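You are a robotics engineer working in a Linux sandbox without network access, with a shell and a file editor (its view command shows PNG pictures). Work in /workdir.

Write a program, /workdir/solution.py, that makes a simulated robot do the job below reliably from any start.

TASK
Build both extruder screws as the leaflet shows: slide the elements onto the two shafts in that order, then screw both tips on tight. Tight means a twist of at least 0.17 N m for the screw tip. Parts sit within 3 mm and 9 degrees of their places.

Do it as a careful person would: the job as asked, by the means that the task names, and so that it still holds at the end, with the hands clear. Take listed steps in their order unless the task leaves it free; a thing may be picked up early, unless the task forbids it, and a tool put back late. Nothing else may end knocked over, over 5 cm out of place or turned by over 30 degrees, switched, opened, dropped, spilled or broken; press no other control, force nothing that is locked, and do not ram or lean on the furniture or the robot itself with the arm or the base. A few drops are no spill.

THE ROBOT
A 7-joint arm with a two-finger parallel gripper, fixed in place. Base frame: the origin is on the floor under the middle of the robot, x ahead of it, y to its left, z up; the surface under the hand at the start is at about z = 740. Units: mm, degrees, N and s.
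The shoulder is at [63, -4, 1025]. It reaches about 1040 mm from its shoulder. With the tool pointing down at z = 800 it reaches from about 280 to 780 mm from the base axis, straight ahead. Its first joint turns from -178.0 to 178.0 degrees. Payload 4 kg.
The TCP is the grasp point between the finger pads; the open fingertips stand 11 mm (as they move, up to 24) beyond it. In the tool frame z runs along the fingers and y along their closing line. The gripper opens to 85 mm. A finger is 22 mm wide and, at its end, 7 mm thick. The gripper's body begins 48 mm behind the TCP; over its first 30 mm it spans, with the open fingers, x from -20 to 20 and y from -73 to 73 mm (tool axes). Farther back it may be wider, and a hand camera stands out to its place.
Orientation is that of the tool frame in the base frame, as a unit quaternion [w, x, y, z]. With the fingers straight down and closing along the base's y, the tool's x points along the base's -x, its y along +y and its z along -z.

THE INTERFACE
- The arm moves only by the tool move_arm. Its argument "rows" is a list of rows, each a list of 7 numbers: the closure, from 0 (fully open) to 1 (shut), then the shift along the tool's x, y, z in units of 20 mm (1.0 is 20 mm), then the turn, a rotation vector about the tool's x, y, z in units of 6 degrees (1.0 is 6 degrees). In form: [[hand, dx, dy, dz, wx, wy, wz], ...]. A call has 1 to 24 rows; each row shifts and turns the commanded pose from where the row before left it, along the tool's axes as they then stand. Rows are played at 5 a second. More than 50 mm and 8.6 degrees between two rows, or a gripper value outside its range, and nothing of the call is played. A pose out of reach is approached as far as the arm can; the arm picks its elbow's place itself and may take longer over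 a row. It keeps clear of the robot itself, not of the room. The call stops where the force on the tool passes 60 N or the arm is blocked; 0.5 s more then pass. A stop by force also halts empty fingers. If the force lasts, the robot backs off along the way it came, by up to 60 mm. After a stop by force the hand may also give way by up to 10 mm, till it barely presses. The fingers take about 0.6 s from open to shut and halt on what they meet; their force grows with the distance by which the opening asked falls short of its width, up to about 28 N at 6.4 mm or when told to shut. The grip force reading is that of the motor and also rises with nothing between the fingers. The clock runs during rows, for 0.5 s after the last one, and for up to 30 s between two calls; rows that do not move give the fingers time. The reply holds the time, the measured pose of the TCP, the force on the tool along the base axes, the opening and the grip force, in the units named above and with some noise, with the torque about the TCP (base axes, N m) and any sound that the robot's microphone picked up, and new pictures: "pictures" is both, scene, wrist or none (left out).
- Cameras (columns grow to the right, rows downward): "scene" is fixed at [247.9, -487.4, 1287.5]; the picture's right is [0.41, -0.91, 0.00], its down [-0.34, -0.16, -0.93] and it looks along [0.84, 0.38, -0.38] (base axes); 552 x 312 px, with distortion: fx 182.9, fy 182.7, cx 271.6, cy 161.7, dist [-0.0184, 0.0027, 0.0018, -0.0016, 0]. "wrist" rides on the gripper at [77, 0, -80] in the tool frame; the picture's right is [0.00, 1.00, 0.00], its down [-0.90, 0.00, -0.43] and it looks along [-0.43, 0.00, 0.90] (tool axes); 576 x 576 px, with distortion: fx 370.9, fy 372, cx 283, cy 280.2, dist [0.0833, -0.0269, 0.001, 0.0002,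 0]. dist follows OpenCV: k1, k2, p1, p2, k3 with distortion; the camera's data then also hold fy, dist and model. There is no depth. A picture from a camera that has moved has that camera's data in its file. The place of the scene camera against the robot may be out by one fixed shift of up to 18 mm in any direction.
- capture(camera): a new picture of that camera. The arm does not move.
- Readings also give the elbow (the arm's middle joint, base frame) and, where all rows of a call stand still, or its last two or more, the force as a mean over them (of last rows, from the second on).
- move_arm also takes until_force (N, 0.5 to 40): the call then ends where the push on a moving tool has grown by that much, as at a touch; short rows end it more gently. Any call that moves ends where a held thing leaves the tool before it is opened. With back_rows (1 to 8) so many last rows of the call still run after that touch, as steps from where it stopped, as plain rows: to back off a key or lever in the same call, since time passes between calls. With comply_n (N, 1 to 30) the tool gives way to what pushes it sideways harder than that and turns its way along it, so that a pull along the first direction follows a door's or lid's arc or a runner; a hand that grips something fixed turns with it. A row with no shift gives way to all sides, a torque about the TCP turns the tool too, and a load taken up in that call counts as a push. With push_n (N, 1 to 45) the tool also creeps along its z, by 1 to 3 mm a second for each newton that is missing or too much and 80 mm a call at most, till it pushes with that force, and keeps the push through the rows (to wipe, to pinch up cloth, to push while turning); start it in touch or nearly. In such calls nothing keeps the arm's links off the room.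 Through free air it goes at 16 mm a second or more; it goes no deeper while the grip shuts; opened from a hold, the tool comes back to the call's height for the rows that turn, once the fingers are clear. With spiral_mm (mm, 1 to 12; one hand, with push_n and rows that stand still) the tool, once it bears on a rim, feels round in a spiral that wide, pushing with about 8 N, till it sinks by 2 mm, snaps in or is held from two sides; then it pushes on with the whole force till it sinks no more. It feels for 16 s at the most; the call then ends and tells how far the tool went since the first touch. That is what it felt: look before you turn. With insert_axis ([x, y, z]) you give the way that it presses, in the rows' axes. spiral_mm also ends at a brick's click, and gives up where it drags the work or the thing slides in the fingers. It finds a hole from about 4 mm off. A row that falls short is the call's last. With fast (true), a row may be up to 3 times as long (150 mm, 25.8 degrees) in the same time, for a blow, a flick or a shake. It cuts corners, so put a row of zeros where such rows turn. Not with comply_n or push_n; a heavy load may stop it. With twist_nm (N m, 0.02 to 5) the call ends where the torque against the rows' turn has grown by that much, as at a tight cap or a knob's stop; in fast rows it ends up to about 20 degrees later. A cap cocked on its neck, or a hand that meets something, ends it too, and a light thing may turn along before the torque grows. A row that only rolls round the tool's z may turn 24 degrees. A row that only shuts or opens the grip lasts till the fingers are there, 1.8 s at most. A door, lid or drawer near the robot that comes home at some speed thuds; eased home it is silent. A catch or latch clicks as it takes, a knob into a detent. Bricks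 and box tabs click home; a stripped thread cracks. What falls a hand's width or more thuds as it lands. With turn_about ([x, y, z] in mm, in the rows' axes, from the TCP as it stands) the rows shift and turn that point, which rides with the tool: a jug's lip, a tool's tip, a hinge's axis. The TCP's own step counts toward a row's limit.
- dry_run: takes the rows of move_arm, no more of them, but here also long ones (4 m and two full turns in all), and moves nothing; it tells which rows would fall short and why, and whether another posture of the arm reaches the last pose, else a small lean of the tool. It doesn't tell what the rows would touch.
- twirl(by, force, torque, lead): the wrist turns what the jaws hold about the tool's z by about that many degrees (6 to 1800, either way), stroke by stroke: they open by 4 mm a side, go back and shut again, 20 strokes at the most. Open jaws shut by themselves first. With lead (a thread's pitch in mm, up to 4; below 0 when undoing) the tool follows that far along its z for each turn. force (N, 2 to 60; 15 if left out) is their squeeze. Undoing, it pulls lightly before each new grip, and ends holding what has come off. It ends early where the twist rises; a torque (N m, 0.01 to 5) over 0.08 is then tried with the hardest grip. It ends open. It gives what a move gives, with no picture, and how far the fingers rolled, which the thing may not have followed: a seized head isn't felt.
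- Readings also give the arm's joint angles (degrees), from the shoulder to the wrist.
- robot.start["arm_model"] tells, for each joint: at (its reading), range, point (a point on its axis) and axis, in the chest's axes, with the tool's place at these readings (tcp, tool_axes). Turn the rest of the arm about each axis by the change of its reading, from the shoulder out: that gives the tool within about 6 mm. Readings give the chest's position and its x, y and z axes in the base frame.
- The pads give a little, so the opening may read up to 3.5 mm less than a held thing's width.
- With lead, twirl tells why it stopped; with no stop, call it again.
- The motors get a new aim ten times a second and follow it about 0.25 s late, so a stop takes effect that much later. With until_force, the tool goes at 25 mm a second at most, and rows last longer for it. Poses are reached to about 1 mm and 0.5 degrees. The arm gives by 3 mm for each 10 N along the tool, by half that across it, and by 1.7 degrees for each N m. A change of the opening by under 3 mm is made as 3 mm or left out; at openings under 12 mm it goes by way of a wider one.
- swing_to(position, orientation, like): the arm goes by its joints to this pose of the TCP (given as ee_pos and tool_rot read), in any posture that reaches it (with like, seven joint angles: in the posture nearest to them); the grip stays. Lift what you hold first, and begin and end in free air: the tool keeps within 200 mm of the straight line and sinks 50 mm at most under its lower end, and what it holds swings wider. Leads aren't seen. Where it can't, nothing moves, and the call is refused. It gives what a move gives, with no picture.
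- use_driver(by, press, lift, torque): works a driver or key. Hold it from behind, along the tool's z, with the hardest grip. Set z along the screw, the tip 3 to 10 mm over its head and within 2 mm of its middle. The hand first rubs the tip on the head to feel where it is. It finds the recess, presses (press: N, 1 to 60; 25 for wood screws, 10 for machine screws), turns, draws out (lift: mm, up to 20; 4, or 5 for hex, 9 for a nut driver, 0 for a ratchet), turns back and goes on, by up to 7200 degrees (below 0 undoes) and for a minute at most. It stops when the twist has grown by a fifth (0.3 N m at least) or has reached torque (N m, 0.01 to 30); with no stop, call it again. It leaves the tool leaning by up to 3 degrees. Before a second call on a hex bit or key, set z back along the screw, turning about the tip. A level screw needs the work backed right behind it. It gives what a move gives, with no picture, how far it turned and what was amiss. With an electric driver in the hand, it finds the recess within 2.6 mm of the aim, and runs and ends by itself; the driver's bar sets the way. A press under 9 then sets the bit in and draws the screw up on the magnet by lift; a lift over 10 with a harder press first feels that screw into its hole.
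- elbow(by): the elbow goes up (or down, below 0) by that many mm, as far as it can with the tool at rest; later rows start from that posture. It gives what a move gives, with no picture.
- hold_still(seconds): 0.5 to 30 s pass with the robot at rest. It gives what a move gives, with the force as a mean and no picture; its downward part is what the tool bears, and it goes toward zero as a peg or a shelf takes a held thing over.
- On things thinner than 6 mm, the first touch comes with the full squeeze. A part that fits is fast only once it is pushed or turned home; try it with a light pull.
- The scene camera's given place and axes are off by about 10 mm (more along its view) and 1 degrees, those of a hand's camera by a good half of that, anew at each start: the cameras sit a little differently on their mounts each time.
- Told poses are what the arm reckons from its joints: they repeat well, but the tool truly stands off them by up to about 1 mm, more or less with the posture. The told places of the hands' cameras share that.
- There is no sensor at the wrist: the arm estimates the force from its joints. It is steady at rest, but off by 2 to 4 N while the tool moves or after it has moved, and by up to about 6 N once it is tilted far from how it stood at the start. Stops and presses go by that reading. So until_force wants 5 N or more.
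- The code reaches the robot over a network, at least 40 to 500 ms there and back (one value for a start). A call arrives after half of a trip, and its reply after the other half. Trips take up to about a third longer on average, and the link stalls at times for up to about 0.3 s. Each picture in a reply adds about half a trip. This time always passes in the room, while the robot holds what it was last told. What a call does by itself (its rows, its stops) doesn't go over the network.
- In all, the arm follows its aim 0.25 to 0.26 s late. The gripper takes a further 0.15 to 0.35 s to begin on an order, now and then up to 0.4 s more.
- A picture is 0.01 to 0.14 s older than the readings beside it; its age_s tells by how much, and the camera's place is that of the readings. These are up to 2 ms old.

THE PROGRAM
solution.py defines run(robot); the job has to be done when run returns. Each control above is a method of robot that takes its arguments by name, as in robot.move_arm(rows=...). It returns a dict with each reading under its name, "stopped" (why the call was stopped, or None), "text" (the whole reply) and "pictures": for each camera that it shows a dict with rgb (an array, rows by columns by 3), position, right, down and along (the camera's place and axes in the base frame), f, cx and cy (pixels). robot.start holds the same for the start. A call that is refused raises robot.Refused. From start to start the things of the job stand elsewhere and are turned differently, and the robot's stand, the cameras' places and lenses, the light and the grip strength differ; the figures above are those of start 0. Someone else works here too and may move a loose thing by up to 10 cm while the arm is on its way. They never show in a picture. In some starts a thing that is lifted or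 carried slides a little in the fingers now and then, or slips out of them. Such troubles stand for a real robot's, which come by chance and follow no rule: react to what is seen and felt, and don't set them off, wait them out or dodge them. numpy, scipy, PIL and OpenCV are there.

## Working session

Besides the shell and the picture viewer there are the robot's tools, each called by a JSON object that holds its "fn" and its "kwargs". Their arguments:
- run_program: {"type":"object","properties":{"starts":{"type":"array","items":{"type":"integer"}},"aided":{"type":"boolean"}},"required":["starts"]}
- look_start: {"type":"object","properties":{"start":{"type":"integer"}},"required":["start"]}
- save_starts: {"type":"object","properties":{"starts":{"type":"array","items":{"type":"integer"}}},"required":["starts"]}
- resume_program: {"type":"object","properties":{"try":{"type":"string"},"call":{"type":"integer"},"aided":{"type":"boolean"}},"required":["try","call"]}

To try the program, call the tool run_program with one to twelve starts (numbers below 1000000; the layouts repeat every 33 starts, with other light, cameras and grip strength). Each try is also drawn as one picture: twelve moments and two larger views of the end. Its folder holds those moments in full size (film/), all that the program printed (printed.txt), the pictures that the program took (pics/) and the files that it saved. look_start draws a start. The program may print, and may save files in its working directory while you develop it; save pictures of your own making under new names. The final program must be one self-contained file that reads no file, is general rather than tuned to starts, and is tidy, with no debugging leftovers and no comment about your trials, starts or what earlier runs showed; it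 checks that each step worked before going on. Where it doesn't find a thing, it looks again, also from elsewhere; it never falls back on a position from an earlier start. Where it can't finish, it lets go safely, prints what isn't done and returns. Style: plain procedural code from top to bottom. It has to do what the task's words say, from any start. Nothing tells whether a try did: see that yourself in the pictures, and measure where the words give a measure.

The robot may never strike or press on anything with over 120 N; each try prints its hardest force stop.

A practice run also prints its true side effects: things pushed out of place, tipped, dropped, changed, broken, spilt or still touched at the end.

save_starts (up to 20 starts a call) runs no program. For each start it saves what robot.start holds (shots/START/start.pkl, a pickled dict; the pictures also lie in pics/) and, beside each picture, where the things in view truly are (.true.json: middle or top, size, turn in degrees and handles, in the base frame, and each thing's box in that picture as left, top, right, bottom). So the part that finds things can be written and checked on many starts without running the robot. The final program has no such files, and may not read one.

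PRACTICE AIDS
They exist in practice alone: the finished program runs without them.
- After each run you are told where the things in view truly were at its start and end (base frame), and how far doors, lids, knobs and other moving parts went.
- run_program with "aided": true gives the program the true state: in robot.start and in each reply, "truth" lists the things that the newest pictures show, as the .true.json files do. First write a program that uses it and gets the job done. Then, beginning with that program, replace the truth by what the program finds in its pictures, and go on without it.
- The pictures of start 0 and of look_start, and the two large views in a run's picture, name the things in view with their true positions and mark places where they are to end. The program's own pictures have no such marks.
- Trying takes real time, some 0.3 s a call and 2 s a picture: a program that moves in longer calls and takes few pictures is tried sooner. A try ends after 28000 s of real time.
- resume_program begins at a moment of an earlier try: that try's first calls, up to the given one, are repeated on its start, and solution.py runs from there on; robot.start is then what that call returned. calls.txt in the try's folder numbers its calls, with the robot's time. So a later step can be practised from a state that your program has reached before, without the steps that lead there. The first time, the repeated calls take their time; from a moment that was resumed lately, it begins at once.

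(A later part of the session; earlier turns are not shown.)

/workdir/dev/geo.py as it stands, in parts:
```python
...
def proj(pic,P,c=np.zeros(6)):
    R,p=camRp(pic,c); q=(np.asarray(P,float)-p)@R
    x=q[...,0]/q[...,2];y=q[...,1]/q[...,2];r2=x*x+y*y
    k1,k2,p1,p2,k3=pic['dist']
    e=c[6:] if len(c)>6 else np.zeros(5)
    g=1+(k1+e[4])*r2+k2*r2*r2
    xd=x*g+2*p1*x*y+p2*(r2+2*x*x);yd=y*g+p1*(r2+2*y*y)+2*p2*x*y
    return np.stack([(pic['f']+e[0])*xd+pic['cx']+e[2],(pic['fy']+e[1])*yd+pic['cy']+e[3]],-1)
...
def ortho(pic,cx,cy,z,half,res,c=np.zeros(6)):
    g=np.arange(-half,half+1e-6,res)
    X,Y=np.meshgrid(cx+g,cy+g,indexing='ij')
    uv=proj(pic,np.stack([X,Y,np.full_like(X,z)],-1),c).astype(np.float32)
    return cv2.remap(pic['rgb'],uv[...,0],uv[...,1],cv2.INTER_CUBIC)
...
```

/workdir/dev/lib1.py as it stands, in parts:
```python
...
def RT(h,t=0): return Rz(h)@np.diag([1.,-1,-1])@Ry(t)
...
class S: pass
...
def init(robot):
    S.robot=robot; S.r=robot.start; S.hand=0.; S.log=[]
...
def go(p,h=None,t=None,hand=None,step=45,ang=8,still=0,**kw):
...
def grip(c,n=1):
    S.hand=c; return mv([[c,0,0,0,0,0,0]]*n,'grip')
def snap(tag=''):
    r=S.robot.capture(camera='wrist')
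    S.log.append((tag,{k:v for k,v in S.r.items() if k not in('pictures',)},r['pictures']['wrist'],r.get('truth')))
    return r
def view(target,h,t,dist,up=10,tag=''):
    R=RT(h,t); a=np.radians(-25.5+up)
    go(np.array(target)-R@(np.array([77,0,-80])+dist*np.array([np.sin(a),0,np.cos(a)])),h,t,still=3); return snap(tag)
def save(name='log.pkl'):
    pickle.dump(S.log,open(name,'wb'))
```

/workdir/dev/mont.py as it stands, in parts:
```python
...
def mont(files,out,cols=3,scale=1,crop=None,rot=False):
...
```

```bash
cd /workdir; cut -c1-230 runs/005_start2/printed.txt | head -22; python3 - <<'E'
import sys; sys.path.insert(0,'dev')
from geo import *; from mont import mont
L=pickle.load(open('runs/005_start2/log.pkl','rb'))
I=[l[2]['rgb'][...,::-1].copy() for l in L]
mont(I[:12],'v.png',4,0.75); mont(I[12:21],'v2.png',3,1)
E
```

```text
go [ 575.7  -59.3 1017.3] -150.0 0.0 -> t 2.3 [575.8, -59.3, 1017.3] [-150.1   -0. ] F [-0.4, 1.7, 0.3] T [-0.3, -0.12, -0.23] w 85.1 0.1 [  12   32   33   72  -17   81 -130] None ['mean force: [0.07, 1.42, 0.12]']
go [ 590.   -67.5 1017.3] -90.0 0.0 -> t 5.7 [589.9, -67.7, 1017.4] [-89.9  -0. ] F [-0.3, 0.2, 0.2] T [-0.05, -0.13, -0.11] w 85.1 0.0 [  3  33  19  68 -10  81 -75] None ['mean force: [-0.37, 0.17, 0.21]']
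go [ 601.7  -62.7 1017.3] -45.0 0.0 -> t 8.8 [601.6, -63.0, 1017.7] [-45.    0.1] F [-0.8, 1.3, 0.1] T [-0.19, -0.27, -0.15] w 85.1 0.2 [ -2  34   9  65  -5  81 -35] None ['mean force: [-0.78, 1.0, 0.05]']
go [ 606.5  -51.  1017.3] 0.0 0.0 -> t 11.8 [606.5, -50.9, 1016.6] [-0.3  0. ] F [-1.5, 0.6, -0.1] T [0.02, -0.34, 0.03] w 85.1 0.1 [-6 34 -1 64  1 82  5] None ['mean force: [-1.31, 0.38, -0.09]']
go [ 496.3  -51.  1000.2] 0.0 25.0 -> t 14.5 [496.3, -51.7, 1000.2] [ 0.1 25. ] F [-0.2, 1.3, -0.9] T [-0.13, -0.13, 0.02] w 85.1 0.1 [-13   6  -4 116  -6  34  14] None ['mean force: [-0.3, 1.27, -0.71]']
go [ 601.7  -39.3 1017.3] 45.0 0.0 -> t 17.7 [601.3, -38.2, 1017.7] [44.9  0.2] F [-0.5, -0.1, 0.7] T [0.01, -0.21, -0.03] w 85.1 0.0 [-9 34 -8 65  4 81 46] None ['mean force: [-0.5, 0.17, 1.06]']
go [ 590.   -34.5 1017.3] 90.0 0.0 -> t 20.7 [591.0, -34.9, 1016.6] [90.1  0.1] F [0.2, 1.8, -1.0] T [-0.17, 0.07, 0.03] w 85.1 0.0 [-14  33 -19  68  10  80  87] None ['mean force: [0.11, 1.81, -1.02]']
go [ 590.  -144.7 1000.2] 90.0 25.0 -> t 23.3 [589.1, -145.1, 1000.6] [90.1 25.1] F [-0.7, 2.1, -2.8] T [-0.22, -0.23, 0.09] w 85.1 0.0 [-38  45 -25  56  -6  90 109] None ['mean force: [-0.74, 1.79, -1.81]']
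go [ 590.    31.6 1004.2] 90.0 -15.0 -> t 26.4 [590.5, 32.1, 1003.7] [ 90. -15.] F [1.0, 0.8, 0.9] T [-0.04, 0.07, -0.07] w 85.1 0.1 [  4  35 -14  68  22  82  70] None ['mean force: [0.9, 0.78, 1.24]']
go [ 672.6  -51.  1004.2] 0.0 -15.0 -> t 29.8 [657.3, -37.1, 1003.9] [ 15.2 -14.8] F [-1.6, 1.0, 0.0] T [-0.09, -0.24, 0.0] w 85.1 0.0 [ -1  61   5  16   1 118  19] None ['out of reach, approached as far as the arm can: row 11 (ro
go [ 590.  -133.6 1004.2] -90.0 -15.0 -> t 34.6 [589.7, -133.8, 1003.8] [-90.2 -15.3] F [-0.4, 3.4, -2.2] T [-0.34, -0.11, 0.06] w 85.1 0.0 [-15  39  15  61 -23  88 -61] None ['mean force: [-0.31, 3.09, -1.98]']
go [ 590.    42.7 1000.2] -90.0 25.0 -> t 37.7 [589.9, 43.4, 1000.0] [-90.   25.2] F [0.4, -0.1, 0.6] T [0.05, 0.01, -0.06] w 85.1 0.0 [  32   38   26   69    9   81 -102] None ['mean force: [0.3, 0.5, 0.61]']
go [590. -19. 970.] -90.0 0.0 -> t 40.3 [590.0, -19.0, 969.4] [-89.8  -0.2] F [-0.8, -0.5, 0.8] T [0.0, -0.15, -0.04] w 85.1 0.0 [  8  34  18  75 -10  73 -80] None ['mean force: [-0.43, 0.47, 0.53]']
go [590.  71. 970.] -90.0 0.0 -> t 42.7 [589.7, 71.0, 969.9] [-89.8   0.2] F [-0.8, 1.1, 1.4] T [-0.05, -0.18, -0.11] w 85.1 0.0 [ 18  34  18  74 -10  73 -90] None ['mean force: [-0.71, 1.51, 1.5]']
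go [513.  -6. 970.] 0.0 0.0 -> t 47.0 [513.0, -6.0, 970.7] [-0.3  0.1] F [-0.9, -0.2, 0.9] T [0.07, -0.26, -0.17] w 85.1 0.0 [-2 23 -2 91  1 65  0] None ['mean force: [-0.7, 0.22, 1.07]']
go [548.1  -6.  963.2] 0.0 35.0 -> t 50.2 [547.9, -6.1, 963.0] [ 0.3 35. ] F [0.2, 2.2, -0.2] T [-0.32, 0.03, -0.26] w 85.1 0.1 [ -4  12  -4 123   0  10   2] None ['mean force: [0.11, 2.05, -0.28]']
go [513. -96. 970.] 0.0 0.0 -> t 53.0 [512.9, -96.0, 968.9] [-0.3  0.1] F [0.0, 2.1, 0.3] T [-0.39, 0.17, -0.03] w 85.1 0.0 [-14  25  -2  89   1  66  11] None ['mean force: [-0.18, 1.81, 0.59]']
go [548.1 -96.  963.2] 0.0 35.0 -> t 55.9 [548.1, -96.1, 963.4] [ 0.4 34.8] F [0.0, 2.1, 0.0] T [-0.31, -0.25, -0.11] w 85.1 0.0 [-32  15 -18 120 -22  14  37] None ['mean force: [0.12, 2.26, 0.31]']
go [ 560.  -51. 1000.] 0.0 35.0 -> t 57.4 [559.5, -51.0, 1000.9] [-0.2 35.3] F [-0.7, 1.3, 0.3] T [-0.12, -0.3, -0.17] w 85.1 0.1 [-15  10  -7 116 -11  19  18] None []
go [ 700. -100. 1000.] 0.0 35.0 -> t 59.6 [700.6, -99.9, 998.6] [-0.2 34.8] F [0.1, 3.5, 0.4] T [-0.41, 0.03, -0.35] w 85.1 0.0 [-16  28  -5  90 -10  29  19] None ['mean force: [0.29, 2.62, 0.06]']
go [ 760. -100.  950.] 0.0 65.0 -> t 62.5 [760.1, -100.3, 950.1] [ 0.1 64.9] F [-0.1, 3.6, 0.3] T [-0.22, -0.04, -0.28] w 85.1 0.1 [-37  46 -35 108  -3 -31  29] None ['mean force: [0.13, 3.47, 0.39]']
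go [ 790. -100.  900.] 0.0 75.0 -> t 64.6 [794.5, -102.1, 921.6] [-0.1 76.4] F [0.8, 3.1, -3.2] T [-0.41, -0.38, -0.06] w 85.1 0.1 [-36  59 -36 106   8 -50  29] stopped in row 5: the arm was blocked; the commanded pose is now the 
```

View /workdir/v.png

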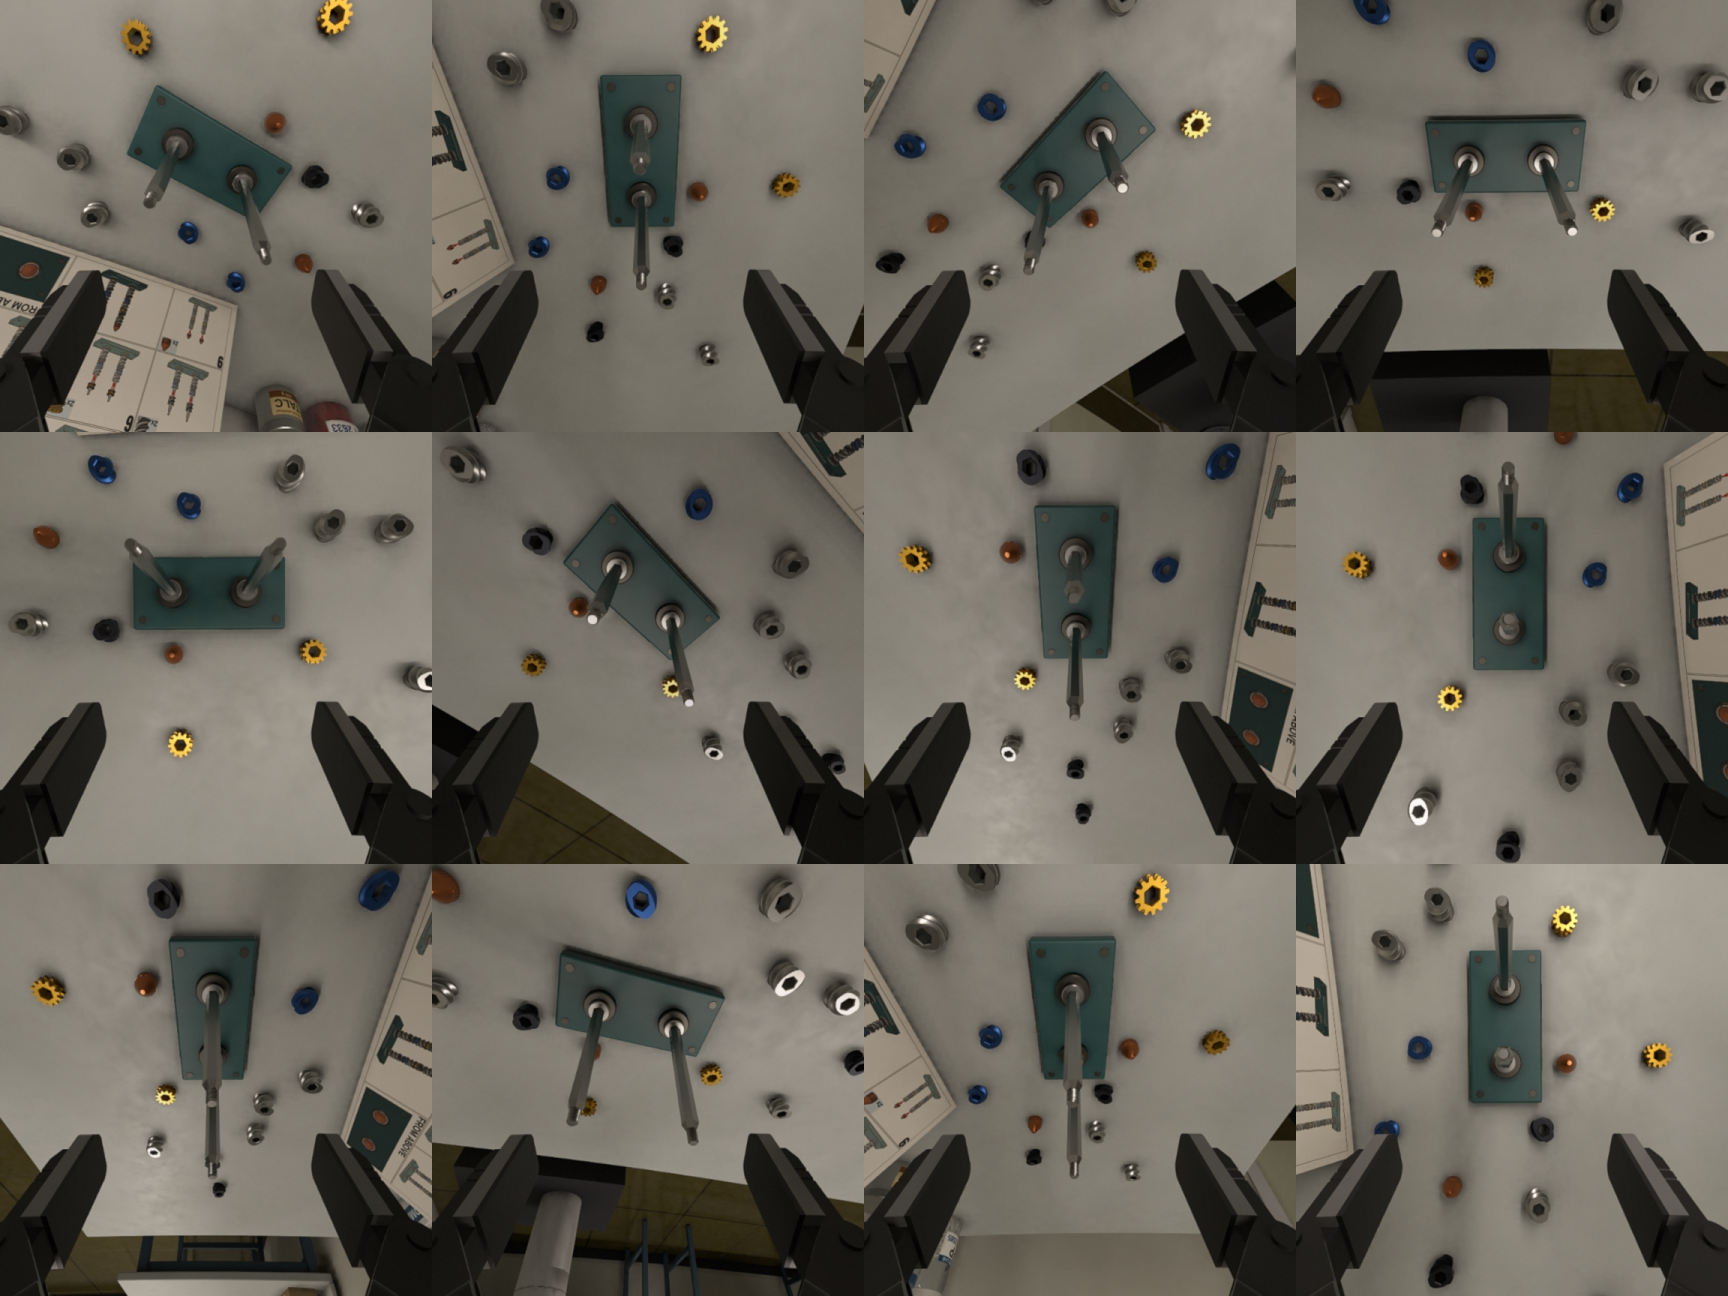

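View /workdir/v2.png

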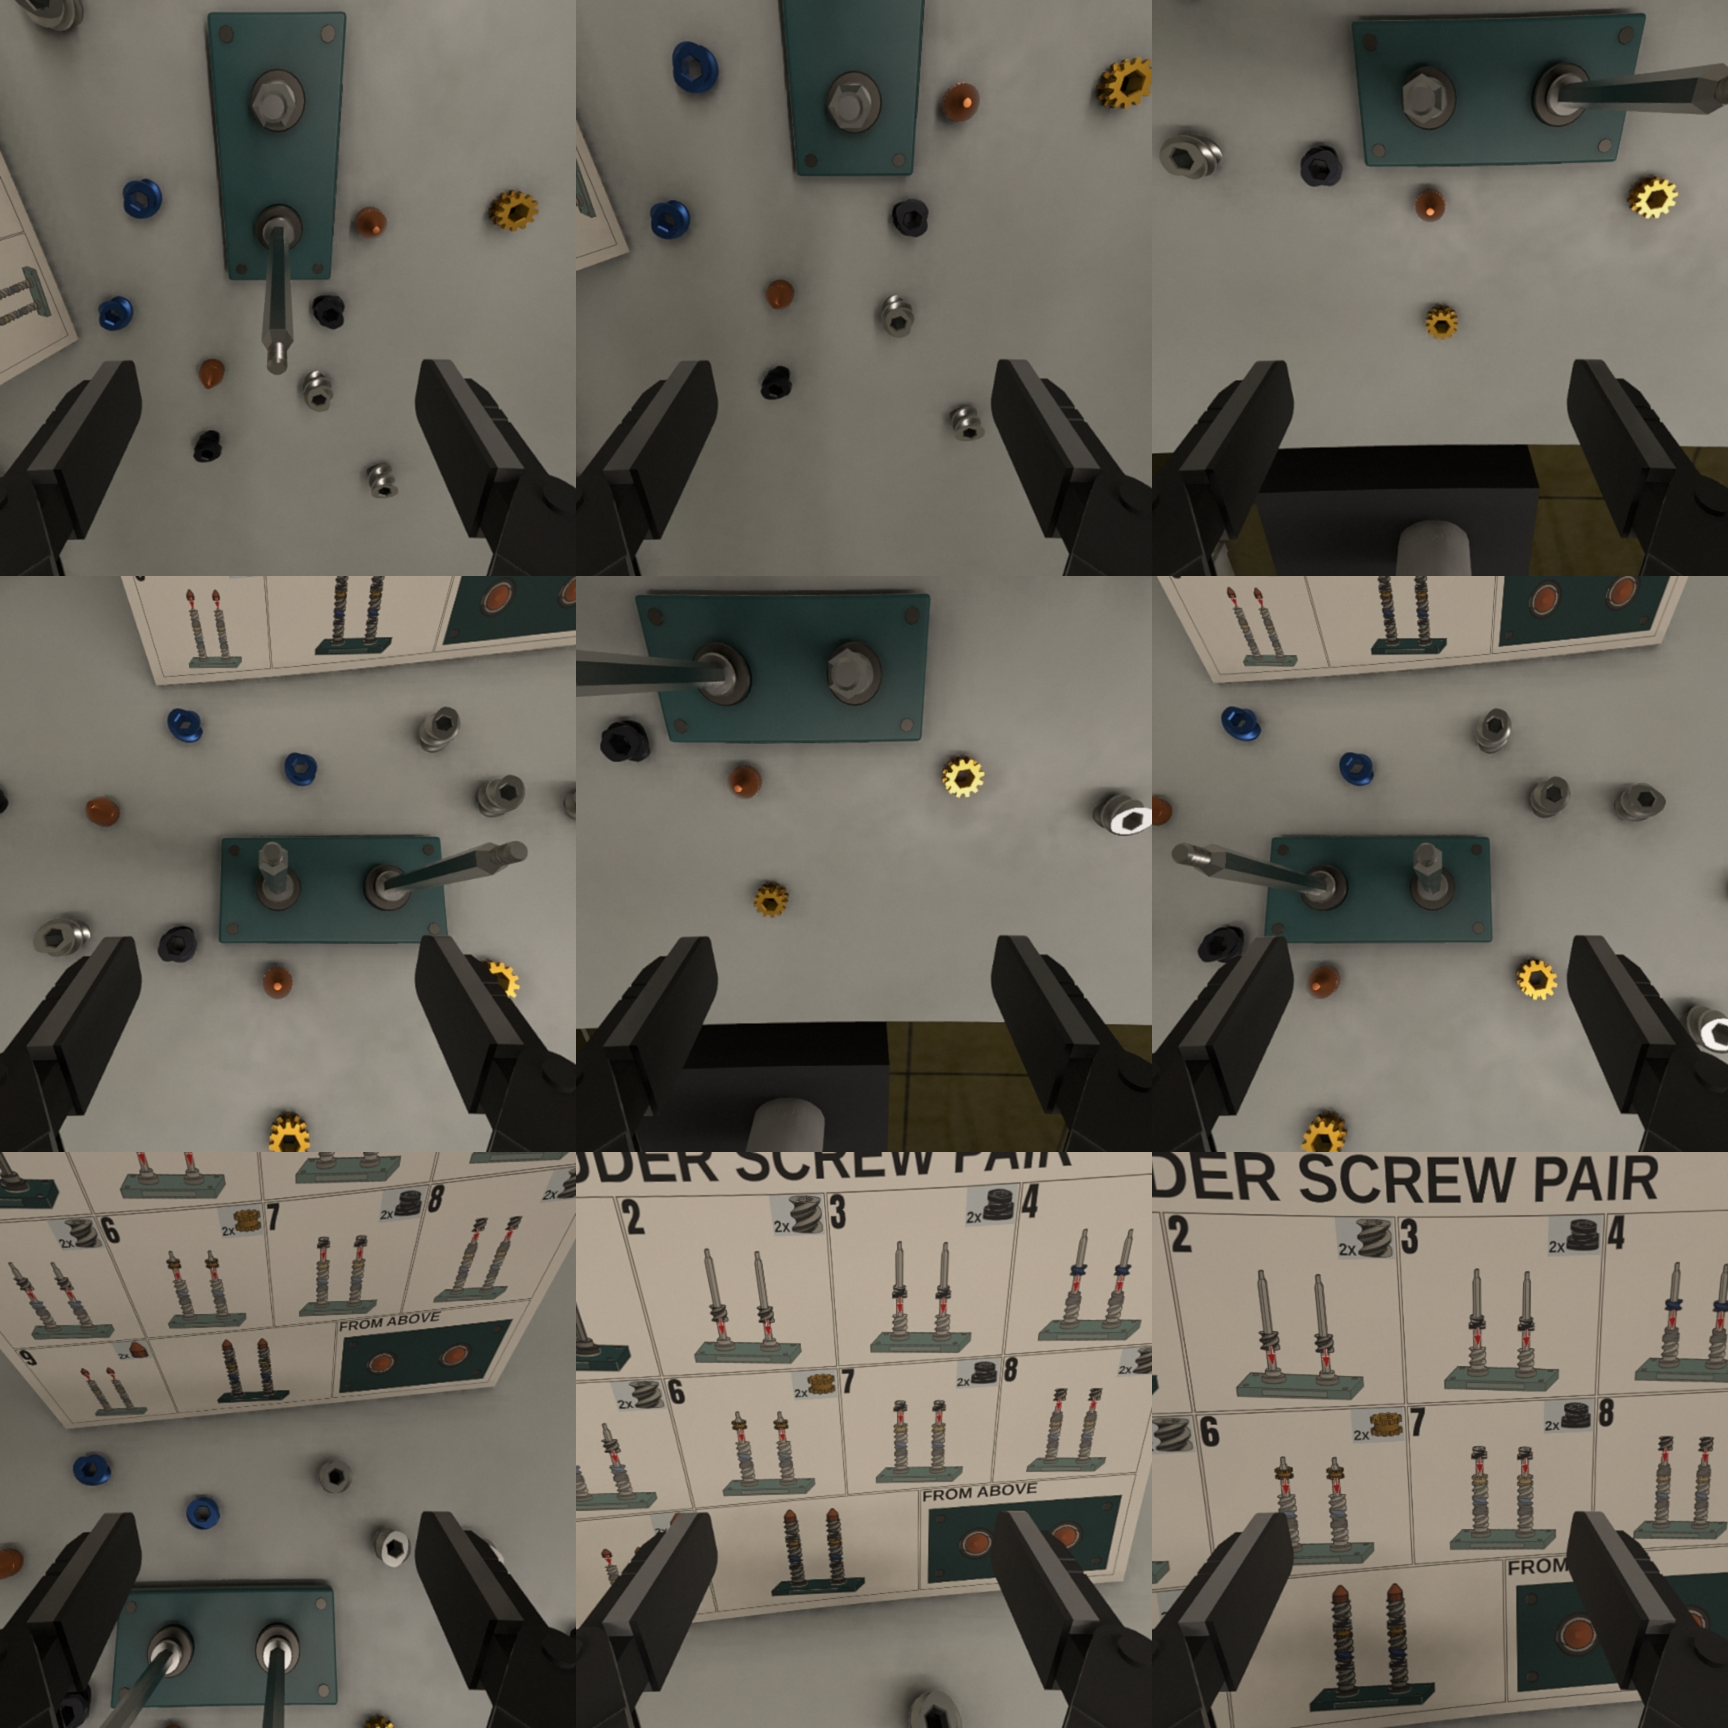

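```bash
cd /workdir; cat > dev/t2.py <<'E'
import sys; sys.path.insert(0,'dev')
from geo import *; from mont import mont
L=pickle.load(open('runs/005_start2/log.pkl','rb'))
P=[l[2] for l in L]
def dot(pic,X,c):
    o=ortho(pic,X[0],X[1],X[2],8,0.25,c).astype(float)
    g=np.arange(-8,8.01,.25); GX,GY=np.meshgrid(g,g,indexing='ij')
    ch=(o[...,0]-o[...,1])/(o.sum(-1)+10)
    k=np.hypot(*np.meshgrid(np.arange(-22,23),np.arange(-22,23)))*.25
    T=np.clip((4-k)/1+.5,0,1).astype(np.float32)
    r=cv2.matchTemplate(ch.astype(np.float32),T,cv2.TM_CCOEFF_NORMED)
    i,j=np.unravel_index(r.argmax(),r.shape)
    if min(i,j)==0 or max(i,j)==len(r)-1 or r.max()<.8: return None,o
    di=(r[i-1,j]-r[i+1,j])/(2*(r[i-1,j]+r[i+1,j]-2*r[i,j]));dj=(r[i,j-1]-r[i,j+1])/(2*(r[i,j-1]+r[i,j+1]-2*r[i,j]))
    return proj(pic,X+np.array([(i+di-10)*.25,(j+dj-10)*.25,0]),c),o
D=np.array([[557,-134,757],[557,32,757],[623,-134,757],[623,32,757.]])
c=np.zeros(6)
for it in range(4):
    obs=[];ims=[]
    for i,pic in enumerate(P[:18]):
        for k in range(4):
            uv,o=dot(pic,D[k],c); ims.append(o.astype(np.uint8)[...,::-1].copy())
            if uv is not None: obs.append((i,k,uv))
    def res(x): return np.concatenate([proj(P[i],x[6:].reshape(4,3)[k],x[:6])-uv for i,k,uv in obs])
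    s=least_squares(res,np.r_[c,D.ravel()],loss='soft_l1',f_scale=.5)
    c=s.x[:6];D=s.x[6:].reshape(4,3)
    print(len(obs),np.round(c,2),np.round(D,2).tolist(),s.fun.std())
r=s.fun.reshape(-1,2)
for i in range(18): print(i,np.round([r[n] for n,o in enumerate(obs) if o[0]==i],2).tolist())
def res2(x): return np.concatenate([proj(P[i],x[11:].reshape(4,3)[k],x[:11])-uv for i,k,uv in obs])
s=least_squares(res2,np.r_[c,np.zeros(5),D.ravel()]); print(np.round(s.x,2),s.fun.std())
pickle.dump((c,D),open('dev/cal2.pkl','wb'))
mont(ims,'v.png',12,1.5)
E
python3 dev/t2.py
```

```text
30 [-0.67 -3.69  1.77 -0.39  0.42 -0.43] [[560.14, -133.61, 756.74], [557.08, 31.78, 754.95], [625.9, -132.57, 756.6], [622.91, 32.96, 754.56]] 0.38928676620901365
61 [ 3.39 -1.56  0.47 -0.15 -0.24 -0.04] [[558.92, -134.08, 756.07], [557.72, 32.26, 755.4], [625.03, -133.69, 755.98], [623.87, 32.75, 755.56]] 0.6102962454509031
66 [ 3.61 -0.74  0.67 -0.01 -0.31  0.13] [[558.69, -133.93, 756.02], [557.93, 32.33, 755.4], [624.81, -133.76, 755.94], [624.14, 32.65, 755.67]] 0.6142556410500492
66 [ 3.6  -0.73  0.67 -0.01 -0.31  0.13] [[558.69, -133.93, 756.02], [557.93, 32.34, 755.4], [624.81, -133.76, 755.94], [624.14, 32.65, 755.68]] 0.6151891011489548
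0 [[0.35, 0.93], [0.69, 0.97], [0.35, 0.84]]
1 [[-0.34, 0.23], [0.02, 0.46], [-0.38, 0.32], [-0.13, 0.44]]
2 [[-0.12, -0.1], [-1.05, -0.18], [-0.3, -0.28], [-0.14, -0.14]]
3 [[-0.21, 0.2], [-0.05, 0.04], [-0.25, 0.01], [-0.29, -0.07]]
4 [[0.43, 0.49], [0.64, -0.02]]
5 [[-0.02, -0.13], [-0.06, -0.02], [-0.19, -0.12]]
6 [[-0.56, -0.16], [-1.02, 0.03], [-0.68, -0.09], [-0.87, -0.05]]
7 [[0.31, -0.22], [-0.01, -0.35], [0.19, -0.12], [0.27, -0.77]]
8 [[-0.97, -0.34], [-1.7, -0.25], [-1.17, -0.24], [-1.83, -0.03]]
9 [[-0.19, -0.4], [-0.38, -0.19], [-0.44, -0.77], [-0.92, -0.33]]
10 [[-1.57, 0.05], [-0.37, 0.53], [-1.76, 0.27], [-0.79, 0.75]]
11 [[1.06, 0.11], [0.51, 0.1], [1.07, 0.08], [0.48, -0.1]]
12 [[-0.53, -0.43], [-0.13, -0.02], [-0.46, -0.43], [-0.25, 0.05]]
13 [[0.1, -0.08], [0.09, -0.05]]
14 [[0.29, 0.44], [0.51, 0.19], [0.42, 0.53], [0.61, 0.51]]
15 [[1.19, 1.07], [1.46, -0.08], [1.62, 1.05], [1.7, 0.05]]
16 [[-0.03, -0.09], [0.51, -0.14], [0.07, 0.07], [0.35, -0.22]]
17 [[0.33, -0.22], [1.01, -0.88], [0.78, 0.05], [1.09, -0.78]]
[ 3.6500e+00 -1.2300e+00  3.8400e+00  1.6000e-01 -7.0000e-02  6.0000e-02
 -3.9500e+00 -3.5600e+00  1.6500e+00 -1.7500e+00 -0.0000e+00  5.5880e+02
 -1.3408e+02  7.5604e+02  5.5783e+02  3.2420e+01  7.5546e+02  6.2504e+02
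 -1.3372e+02  7.5614e+02  6.2411e+02  3.2880e+01  7.5565e+02] 0.5933160588553629
```

```bash
cd /workdir; cat dev/lib1.py > solution.py; cat >> solution.py <<'E'
def tr(r):
    for t in r.get('truth',[]):
        if np.hypot(t['centre'][0]-S.r['ee_pos'][0],t['centre'][1]-S.r['ee_pos'][1])<40: print('   ',t)
def tcp_for(xy,zlow,h,t,g=12):
    R=RT(h,t); c,s=np.cos(np.radians(t)),np.sin(np.radians(t))
    p=np.array([xy[0],xy[1],0.])-R[:,2]*g; p[2]=zlow+24*c+11*abs(s); return p
def put(xy,yaw,sh,hs,t,depth):
    hg=hs+(yaw-90.26+30)%60-30
    p=tcp_for(xy,742,hg,t)
    go([*S.r['ee_pos'][:2],1000])
    go([*p[:2],1000],hg,t,0.4); go(p+[0,0,40]); go(p,still=2); tr(snap('open'))
    grip(1); tr(snap('held'))
    go([*p[:2],1000],still=2); tr(snap('lifted'))
    q=tcp_for(sh,942,hs,t)
    go([*q[:2],1000],hs,t); go(q,still=3); tr(snap('above'))
    for d in range(10,depth+1,10):
        go(q-[0,0,d],step=5,until_force=10)
        if S.r['stopped']: break
    tr(snap('down'))
    grip(0.45,3); tr(snap('let go'))
    go([*q[:2],1000],still=2); tr(snap('after'))
def run(robot):
    init(robot)
    go([500,-200,1050],0,0)
    put((483,-310),102,(591.7,-95.7),0,0,50)
    put((552,171),109,(591.1,-5.6),0,35,100)
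    put((588,-362),-151,(591.7,-95.7),0,35,100)
    put((516,-180),10,(591.1,-5.6),90,0,50)
    view([590,-51,800],90,-15,300)
    tr(S.r)
    save()
E
```

```text
(no output)
```

{"fn": "run_program", "kwargs": {"starts": [2], "aided": true}}

```text
start 2: the program ran to its end; ended at 131 s after 99 calls; force stops 0; side effects: none; picture: runs/006_start2/film.png
truly, at the start (base frame, mm): conveying element middle [552.0, 171.0, 753.0], turned 109.0 degrees; kneading block middle [544.0, 78.0, 750.0], turned 169.0 degrees; reverse element middle [743.0, 81.0, 747.0], turned 58.0 degrees; conveying element middle [474.0, 303.0, 753.0], turned -167.0 degrees; mixing element middle [401.0, -13.0, 748.0], turned 118.0 degrees; kneading block middle [671.0, 252.0, 750.0], turned -114.0 degrees; conveying element middle [732.0, -150.0, 753.0], turned 159.0 degrees; conveying element middle [670.0, -198.0, 753.0], turned -25.0 degrees; kneading block middle [603.0, -474.0, 750.0], turned -58.0 degrees; reverse element middle [700.0, -25.0, 747.0], turned -125.0 degrees; conveying element middle [483.0, -310.0, 753.0], turned 102.0 degrees; mixing element middle [516.0, -180.0, 748.0], turned 10.0 degrees; kneading block middle [588.0, -362.0, 750.0], turned -151.0 degrees; conveying element middle [664.0, -274.0, 753.0], turned 62.0 degrees; screw tip middle [660.0, 151.0, 754.0], turned 133.0 degrees; screw tip middle [514.0, -4.0, 754.0], turned -158.0 degrees
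truly, at the end (base frame, mm): conveying element middle [590.0, -5.0, 789.0], turned 90.0 degrees; kneading block middle [544.0, 78.0, 750.0], turned 169.0 degrees; reverse element middle [743.0, 81.0, 747.0], turned 58.0 degrees; conveying element middle [474.0, 303.0, 753.0], turned -167.0 degrees; mixing element middle [401.0, -13.0, 748.0], turned 118.0 degrees; kneading block middle [671.0, 252.0, 750.0], turned -114.0 degrees; conveying element middle [732.0, -150.0, 753.0], turned 159.0 degrees; conveying element middle [670.0, -198.0, 753.0], turned -25.0 degrees; kneading block middle [603.0, -474.0, 750.0], turned -58.0 degrees; reverse element middle [700.0, -25.0, 747.0], turned -125.0 degrees; conveying element middle [590.0, -95.0, 789.0], turned 90.0 degrees; mixing element middle [590.0, -5.0, 810.0], turned 30.0 degrees; kneading block middle [590.0, -95.0, 812.0], turned -150.0 degrees; conveying element middle [664.0, -274.0, 753.0], turned 62.0 degrees; screw tip middle [660.0, 151.0, 754.0], turned 133.0 degrees; screw tip middle [514.0, -4.0, 754.0], turned -158.0 degrees
5, 0.9] T [-0.17, 0.07, 0.25] w 29.1 26.0 [-13  36 -22  76  14  71  81] None []
go [591.1  -5.6 946. ] 90.0 0.1 -> t 120.0 [591.4, -5.1, 946.0] [90.  0.] F [-0.1, 1.6, -0.5] T [-0.14, -0.03, 0.04] w 29.1 25.1 [-13  37 -22  76  14  70  80] None []
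go [591.1  -5.6 936. ] 90.0 0.0 -> t 121.4 [590.9, -5.3, 936.4] [90.   0.1] F [0.7, -0.1, -0.5] T [0.06, 0.1, 0.05] w 29.1 25.6 [-13  37 -22  78  14  68  80] None []
go [591.1  -5.6 926. ] 90.0 0.1 -> t 122.8 [590.9, -5.6, 925.8] [90.   0.1] F [1.0, 1.3, 0.6] T [-0.11, -0.07, 0.17] w 29.1 25.9 [-13  38 -22  78  14  66  80] None []
go [591.1  -5.6 916. ] 90.0 0.1 -> t 124.0 [591.2, -5.5, 916.7] [90.   0.1] F [-0.8, 1.9, -0.2] T [-0.32, -0.16, 0.03] w 29.1 25.7 [-13  38 -22  79  14  65  80] None []
    {'name': 'conveying element', 'centre': [590.0, -5.0, 789.0], 'size': [29.0, 29.0, 26.0], 'yaw': 90.0, 'tilt': 0, 'foot_top_z': [776.0, 802.0]}
    {'name': 'mixing element', 'centre': [590.0, -5.0, 899.0], 'size': [29.0, 29.0, 16.0], 'yaw': 31.0, 'tilt': 0, 'foot_top_z': [890.0, 907.0]}
grip t 126.2 [591.2, -5.5, 916.6] [90.   0.1] F [-0.6, 1.9, 0.2] T [-0.3, -0.16, 0.03] w 47.3 0.0 [-13  38 -22  79  14  65  80] None ['mean force: [-0.71, 1.9, 0.11]']
    {'name': 'conveying element', 'centre': [590.0, -5.0, 789.0], 'size': [29.0, 29.0, 26.0], 'yaw': 90.0, 'tilt': 0, 'foot_top_z': [776.0, 802.0]}
    {'name': 'mixing element', 'centre': [590.0, -5.0, 810.0], 'size': [29.0, 29.0, 16.0], 'yaw': 30.0, 'tilt': 0, 'foot_top_z': [802.0, 818.0]}
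go [ 591.1   -5.6 1000. ] 90.0 0.1 -> t 128.2 [591.0, -6.1, 1000.7] [90.   0.1] F [0.0, -0.4, -0.3] T [0.14, -0.09, -0.14] w 47.3 0.0 [-13  34 -23  70  13  78  81] None ['mean force: [-0.28, -0.15, 0.66]']
    {'name': 'conveying element', 'centre': [590.0, -5.0, 789.0], 'size': [29.0, 29.0, 26.0], 'yaw': 90.0, 'tilt': 0, 'foot_top_z': [776.0, 802.0]}
    {'name': 'mixing element', 'centre': [590.0, -5.0, 810.0], 'size': [29.0, 29.0, 16.0], 'yaw': 30.0, 'tilt': 0, 'foot_top_z': [802.0, 818.0]}
go [ 590.     6.2 1001.1] 90.0 -15.0 -> t 130.4 [590.3, 6.6, 1000.3] [ 90.1 -14.8] F [0.0, 1.5, -0.1] T [-0.16, -0.16, -0.1] w 47.3 0.2 [  0  35 -17  70  24  82  71] None ['mean force: [0.13, 1.3, 0.07]']
    {'name': 'conveying element', 'centre': [590.0, -5.0, 789.0], 'size': [29.0, 29.0, 26.0], 'yaw': 90.0, 'tilt': 0, 'foot_top_z': [776.0, 802.0]}
    {'name': 'mixing element', 'centre': [590.0, -5.0, 810.0], 'size': [29.0, 29.0, 16.0], 'yaw': 30.0, 'tilt': 0, 'foot_top_z': [802.0, 818.0]}
```

```bash
cd /workdir; sed -e "s/'size': \[[^]]*\], //" -e "s/'name': //" -e 's/ T \[[^]]*\]//' -e "s/'mean force[^']*'//" runs/006_start2/printed.txt | cut -c1-190 | sed -n 1,75p; python3 - <<'E'
import sys; sys.path.insert(0,'dev')
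from geo import *; from mont import mont
L=pickle.load(open('runs/006_start2/log.pkl','rb'))
I=[l[2]['rgb'][...,::-1].copy() for l in L]
mont([I[i] for i in (0,1,2,3,4,6, 7,8,9,10,11,13, 14,15,16,17,18,20, 21,22,23,24,25,28)],'v.png',6,0.9,crop=(130,130,440,500))
E
```

```text
go [ 500. -200. 1050.] 0.0 0.0 -> t 5.4 [500.0, -200.2, 1049.9] [ 0.1 -0.1] F [0.5, 1.0, 0.2] w 85.1 0.0 [-17  24  12  75  -5  82  29] None []
go [ 500.  -200.2 1000. ] 0.1 -0.1 -> t 6.5 [499.8, -200.2, 999.5] [ 0.1 -0.2] F [0.4, 1.2, 0.4] w 85.1 0.0 [-17  26  12  82  -6  73  30] None []
go [ 483. -310. 1000.] 11.7 0.0 -> t 7.9 [483.2, -309.8, 1000.3] [11.5  0.2] F [1.2, 0.0, 2.1] w 51.2 0.0 [-30  31  11  73  -6  76  52] None []
go [ 483. -310.  806.] 11.5 0.2 -> t 9.7 [482.8, -310.0, 806.0] [11.4  0.2] F [-0.3, 1.4, 0.4] w 51.2 0.2 [-31  44  10  89  -9  48  55] None []
go [ 483. -310.  766.] 11.4 0.2 -> t 11.1 [481.9, -309.9, 765.9] [11.4  0.2] F [-0.4, 0.0, 1.2] w 51.2 0.1 [-31  48   9  90 -10  42  56] None []
    {'conveying element', 'centre': [483.0, -310.0, 753.0], 'yaw': 102.0, 'tilt': 0, 'foot_top_z': [740.0, 766.0]}
grip t 13.5 [482.0, -310.0, 766.1] [11.4  0.2] F [-0.3, -0.4, 0.9] w 29.1 25.7 [-31  48   9  90 -10  42  56] None []
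    {'conveying element', 'centre': [483.0, -310.0, 753.0], 'yaw': 102.0, 'tilt': 0, 'foot_top_z': [740.0, 766.0]}
go [ 483. -310. 1000.] 11.4 0.2 -> t 16.3 [484.1, -311.4, 1000.5] [11.3  0.2] F [1.4, 0.4, -2.0] w 29.1 25.6 [-30  32  12  72  -7  77  53] None []
    {'conveying element', 'centre': [485.0, -311.0, 987.0], 'yaw': 102.0, 'tilt': 0, 'foot_top_z': [974.0, 1000.0]}
go [ 591.7  -95.7 1000. ] 0.0 0.0 -> t 18.8 [589.8, -94.5, 999.6] [0.3 0. ] F [-2.0, 2.0, -0.1] w 29.1 26.0 [-4 33 11 69 -6 78 15] None []
go [591.7 -95.7 966. ] 0.3 0.0 -> t 20.4 [591.8, -96.2, 966.3] [ 0.5 -0. ] F [-0.3, 1.6, -1.9] w 29.1 26.1 [-4 35 11 73 -6 73 16] None []
    {'conveying element', 'centre': [592.0, -96.0, 953.0], 'yaw': 91.0, 'tilt': 0, 'foot_top_z': [940.0, 966.0]}
go [591.7 -95.7 956. ] 0.5 -0.0 -> t 22.2 [591.9, -94.9, 955.8] [ 0.5 -0.1] F [-1.1, 1.3, -0.2] w 29.1 25.8 [-4 35 11 74 -7 71 16] None []
go [591.7 -95.7 946. ] 0.5 -0.1 -> t 23.4 [591.0, -95.8, 945.7] [ 0.5 -0.2] F [-2.3, 2.8, -0.7] w 29.1 25.5 [-4 36 11 75 -7 70 16] None []
go [591.7 -95.7 936. ] 0.5 -0.2 -> t 24.6 [589.9, -94.9, 936.1] [ 0.3 -0.5] F [-5.7, 2.7, 0.0] w 29.1 25.7 [-4 36 11 76 -7 69 16] None []
go [591.7 -95.7 926. ] 0.3 -0.5 -> t 26.0 [589.5, -94.9, 927.4] [ 0.5 -0.6] F [-8.9, 3.9, 4.2] w 29.1 25.8 [-4 37 11 77 -7 68 16] None []
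go [591.7 -95.7 916. ] 0.5 -0.6 -> t 27.4 [590.2, -94.8, 916.6] [ 0.5 -0.9] F [-13.4, 5.0, 5.0] w 29.1 25.7 [-4 38 11 77 -7 67 16] None []
    {'conveying element', 'centre': [590.0, -95.0, 903.0], 'yaw': 90.0, 'tilt': 0, 'foot_top_z': [890.0, 916.0]}
grip t 30.2 [590.1, -94.9, 916.4] [ 0.5 -1. ] F [-0.2, 0.2, 1.4] w 47.3 0.0 [-4 38 11 77 -7 66 16] None []
    {'conveying element', 'centre': [590.0, -95.0, 789.0], 'yaw': 90.0, 'tilt': 0, 'foot_top_z': [776.0, 802.0]}
go [ 591.7  -95.7 1000. ] 0.5 -1.0 -> t 32.2 [596.5, -97.8, 998.9] [ 0.5 -0.5] F [0.6, 1.0, 0.5] w 47.3 0.0 [-4 35 11 67 -6 79 15] None []
    {'conveying element', 'centre': [590.0, -95.0, 789.0], 'yaw': 90.0, 'tilt': 0, 'foot_top_z': [776.0, 802.0]}
go [ 596.5  -97.8 1000. ] 0.5 -0.5 -> t 33.7 [596.9, -97.8, 999.8] [0.6 0. ] F [0.8, -0.9, 0.8] w 47.3 0.1 [-5 34 11 67 -6 79 16] None []
go [ 545.5  168.8 1000. ] 18.7 35.0 -> t 35.8 [545.6, 168.6, 999.2] [18.4 34.8] F [0.9, 1.2, -1.1] w 51.2 0.1 [ 21  11   2 115   0  19  -1] None []
go [545.5 168.8 808. ] 18.4 34.8 -> t 37.6 [546.3, 168.7, 808.2] [18.5 34.8] F [-2.0, 1.1, 0.0] w 51.2 0.0 [ 19  36   0 127  -1 -18   0] None []
go [545.5 168.8 768. ] 18.5 34.8 -> t 39.0 [545.2, 168.6, 767.5] [18.5 34.7] F [1.0, 2.2, -0.3] w 51.2 0.0 [ 20  43   0 128  -1 -26   0] None []
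    {'conveying element', 'centre': [552.0, 171.0, 753.0], 'yaw': 109.0, 'tilt': 0, 'foot_top_z': [740.0, 766.0]}
grip t 41.6 [545.4, 168.7, 768.0] [18.5 34.7] F [1.4, 2.1, -0.1] w 29.1 26.6 [ 20  43   0 128  -1 -26   0] None []
    {'conveying element', 'centre': [553.0, 169.0, 753.0], 'yaw': 108.0, 'tilt': 0, 'foot_top_z': [740.0, 766.0]}
go [ 545.5  168.8 1000. ] 18.5 34.7 -> t 44.5 [545.1, 168.0, 1000.2] [18.4 34.9] F [-0.7, 1.5, -2.7] w 29.1 25.8 [ 21  11   2 115   0  19   0] None []
    {'conveying element', 'centre': [553.0, 169.0, 985.0], 'yaw': 108.0, 'tilt': 0, 'foot_top_z': [972.0, 998.0]}
go [ 584.2   -5.6 1000. ] 0.0 35.0 -> t 46.6 [584.6, -5.8, 998.9] [ 0.2 34.8] F [-0.8, 0.8, -0.6] w 29.1 25.8 [  4  12   6 113  -8  20   8] None []
go [584.2  -5.6 968. ] 0.2 34.8 -> t 48.2 [584.0, -5.4, 968.8] [ 0.3 35. ] F [1.0, 2.0, -0.6] w 29.1 26.0 [  3  15   5 116  -8  14   9] None []
    {'conveying element', 'centre': [592.0, -7.0, 954.0], 'yaw': 90.0, 'tilt': 0, 'foot_top_z': [941.0, 967.0]}
go [584.2  -5.6 958. ] 0.3 35.0 -> t 50.0 [584.4, -5.2, 957.9] [ 0.3 34.9] F [0.1, 0.9, 0.2] w 29.1 25.5 [  1  16   3 117 -10  12  11] None []
go [584.2  -5.6 948. ] 0.3 34.9 -> t 51.3 [583.5, -5.7, 947.8] [ 0.3 34.9] F [-0.2, 2.0, -0.8] w 29.1 25.8 [  0  17   2 118 -10  10  12] None []
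go [584.2  -5.6 938. ] 0.3 34.9 -> t 52.4 [583.1, -3.7, 938.2] [ 0.5 34.7] F [-4.9, 4.5, 0.3] w 29.1 26.0 [  1  18   2 119 -10   8  11] None []
go [584.2  -5.6 928. ] 0.5 34.7 -> t 53.9 [582.7, -4.0, 927.6] [ 0.5 34.6] F [-6.4, 6.3, 0.4] w 29.1 25.9 [ -1  20   0 120 -10   6  12] None []
go [584.2  -5.6 918. ] 0.5 34.6 -> t 55.1 [583.0, -3.9, 918.6] [ 0.6 34.6] F [-7.4, 10.7, 2.0] w 29.1 25.7 [ -2  21  -1 120 -11   4  12] None []
go [584.2  -5.6 908. ] 0.6 34.6 -> t 56.5 [583.0, -3.9, 908.5] [ 0.6 34.6] F [-12.1, 11.1, 6.2] w 29.1 25.6 [ -3  22  -2 121 -11   2  12] None []
go [584.2  -5.6 898. ] 0.6 34.6 -> t 57.9 [583.1, -4.0, 898.2] [ 0.8 34.3] F [-11.6, 15.3, 4.5] w 29.1 25.6 [ -3  24  -2 121 -10   1  12] None []
go [584.2  -5.6 888. ] 0.8 34.3 -> t 59.3 [583.2, -3.8, 888.7] [ 0.9 34.1] F [-14.9, 15.8, 6.3] w 29.1 26.1 [ -4  25  -3 122 -10  -1  12] None []
go [584.2  -5.6 878. ] 0.9 34.1 -> t 60.7 [585.1, -3.5, 879.7] [ 1.4 34.2] F [-14.8, 18.0, 8.4] w 28.8 25.7 [ -5  26  -5 122 -10  -2  13] None []
go [584.2  -5.6 868. ] 1.4 34.2 -> t 62.2 [589.7, -3.3, 874.7] [ 1.8 35.2] F [2.2, 3.9, -0.2] w 28.8 25.4 [ -7  28  -6 122  -9  -5  13] stopped in row 3: the force on the tool changed by as 
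    {'conveying element', 'centre': [590.0, -5.0, 865.0], 'yaw': 83.0, 'tilt': 0, 'foot_top_z': [852.0, 878.0]}
grip t 64.6 [589.1, -4.0, 875.2] [ 1.4 35.2] F [0.7, 0.7, -0.7] w 47.3 0.0 [ -6  27  -6 122  -9  -5  12] None []
    {'conveying element', 'centre': [590.0, -5.0, 789.0], 'yaw': 90.0, 'tilt': 0, 'foot_top_z': [776.0, 802.0]}
go [ 584.2   -5.6 1000. ] 1.4 35.2 -> t 66.8 [584.4, -5.4, 1000.5] [ 1.3 34.9] F [0.6, 2.7, 0.1] w 47.3 0.0 [  0  12   2 113  -7  20   9] None []
    {'conveying element', 'centre': [590.0, -5.0, 789.0], 'yaw': 90.0, 'tilt': 0, 'foot_top_z': [776.0, 802.0]}
go [ 584.4   -5.4 1000. ] 1.3 34.9 -> t 68.2 [584.4, -5.5, 1000.3] [ 1.3 34.9] F [0.5, 2.7, 0.3] w 47.3 0.1 [  0  12   2 113  -7  20   9] None []
go [ 581.1 -361.8 1000. ] -1.3 35.0 -> t 71.4 [582.3, -361.1, 999.8] [-1.  35.1] F [0.8, 3.8, 0.6] w 51.2 0.0 [-52  31 -10  85 -29  42  62] None []
go [ 581.1 -361.8  808. ] -1.0 35.1 -> t 74.0 [581.6, -362.7, 807.3] [-0.8 35.1] F [1.3, 2.4, -0.1] w 51.2 0.1 [-60  50 -22  95 -35  15  80] None []
go [ 581.1 -361.8  768. ] -0.8 35.1 -> t 75.3 [580.9, -361.5, 768.8] [-1.  35.2] F [-0.2, 0.8, 1.1] w 51.2 0.0 [-62  55 -26  96 -34  10  83] None []
    {'kneading block', 'centre': [588.0, -362.0, 750.0], 'yaw': -151.0, 'tilt': 0, 'foot_top_z': [740.0, 760.0]}
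grip t 77.2 [580.9, -361.5, 768.7] [-0.8 35.2] F [0.0, 0.4, 1.0] w 29.1 25.5 [-62  55 -26  96 -34  10  83] None []
    {'kneading block', 'centre': [588.0, -362.0, 750.0], 'yaw': -151.0, 'tilt': 0, 'foot_top_z': [740.0, 760.0]}
go [ 581.1 -361.8 1000. ] -0.8 35.2 -> t 80.0 [581.8, -362.2, 999.8] [-1.  35.1] F [-0.1, 1.2, 1.1] w 29.1 25.9 [-52  31  -9  85 -29  42  62] None []
    {'kneading block', 'centre': [590.0, -363.0, 982.0], 'yaw': -151.0, 'tilt': 0, 'foot_top_z': [972.0, 992.0]}
go [ 584.8  -95.7 1000. ] 0.0 35.0 -> t 82.5 [585.1, -96.2, 1000.3] [ 0.1 34.9] F [-0.2, 2.8, -1.4] w 29.1 25.7 [-20  14  -6 110 -19  22  31] None []
go [584.8 -95.7 968. ] 0.1 34.9 -> t 84.1 [585.0, -95.3, 967.6] [-0.3 35. ] F [0.3, 2.9, -1.1] w 29.1 26.2 [-22  17  -8 114 -22  16  34] None []
    {'conveying element', 'centre': [590.0, -95.0, 789.0], 'yaw': 90.0, 'tilt': 0, 'foot_top_z': [776.0, 802.0]}
    {'kneading block', 'centre': [593.0, -96.0, 950.0], 'yaw': -150.0, 'tilt': 0, 'foot_top_z': [940.0, 960.0]}
go [584.8 -95.7 958. ] -0.3 35.0 -> t 85.7 [584.3, -95.4, 957.1] [-0.3 34.9] F [-0.2, 2.5, 0.0] w 29.1 26.0 [-23  18 -10 115 -23  14  35] None []
go [584.8 -95.7 948. ] -0.3 34.9 -> t 86.9 [584.4, -95.0, 949.9] [-0.2 34.9] F [-2.3, 3.5, 1.5] w 29.1 25.8 [-23  19 -10 115 -23  13  35] None []
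go [584.8 -95.7 938. ] -0.2 34.9 -> t 88.3 [583.0, -94.3, 937.6] [-0.  34.7] F [-5.6, 6.1, 1.1] w 29.1 25.7 [-24  21 -12 116 -23  11  36] None []
go [584.8 -95.7 928. ] -0.0 34.7 -> t 89.5 [583.2, -94.1, 927.0] [ 0.1 34.6] F [-10.2, 8.0, 3.5] w 29.1 25.8 [-26  22 -13 117 -24   9  37] None []
go [584.8 -95.7 918. ] 0.1 34.6 -> t 90.7 [583.2, -94.0, 918.2] [ 0.1 34.3] F [-10.8, 9.5, 1.9] w 29.1 25.9 [-26  23 -14 117 -24   8  38] None []
go [584.8 -95.7 908. ] 0.1 34.3 -> t 92.1 [583.7, -94.1, 907.3] [ 0.4 34.1] F [-13.5, 9.0, 2.8] w 29.1 25.8 [-28  25 -16 118 -24   6  38] None []
go [584.8 -95.7 898. ] 0.4 34.1 -> t 93.2 [586.4, -94.3, 902.0] [ 0.9 34.4] F [-14.7, 11.9, 8.4] w 28.8 25.5 [-29  26 -17 118 -23   5  39] None []
go [584.8 -95.7 888. ] 0.9 34.4 -> t 94.7 [590.6, -93.9, 896.3] [ 1.2 35.2] F [0.5, 2.2, -5.2] w 28.3 26.1 [-31  27 -20 118 -23   2  39] stopped in row 3: the force on the tool changed by as
    {'conveying element', 'centre': [590.0, -95.0, 789.0], 'yaw': 90.0, 'tilt': 0, 'foot_top_z': [776.0, 802.0]}
    {'kneading block', 'centre': [590.0, -95.0, 885.0], 'yaw': -158.0, 'tilt': 0, 'foot_top_z': [875.0, 895.0]}
grip t 97.8 [590.6, -93.9, 896.5] [ 1.6 35.3] F [-1.4, 2.4, 0.2] w 47.3 0.1 [-31  28 -20 118 -23   2  40] None []
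    {'conveying element', 'centre': [590.0, -95.0, 789.0], 'yaw': 90.0, 'tilt': 0, 'foot_top_z': [776.0, 802.0]}
```

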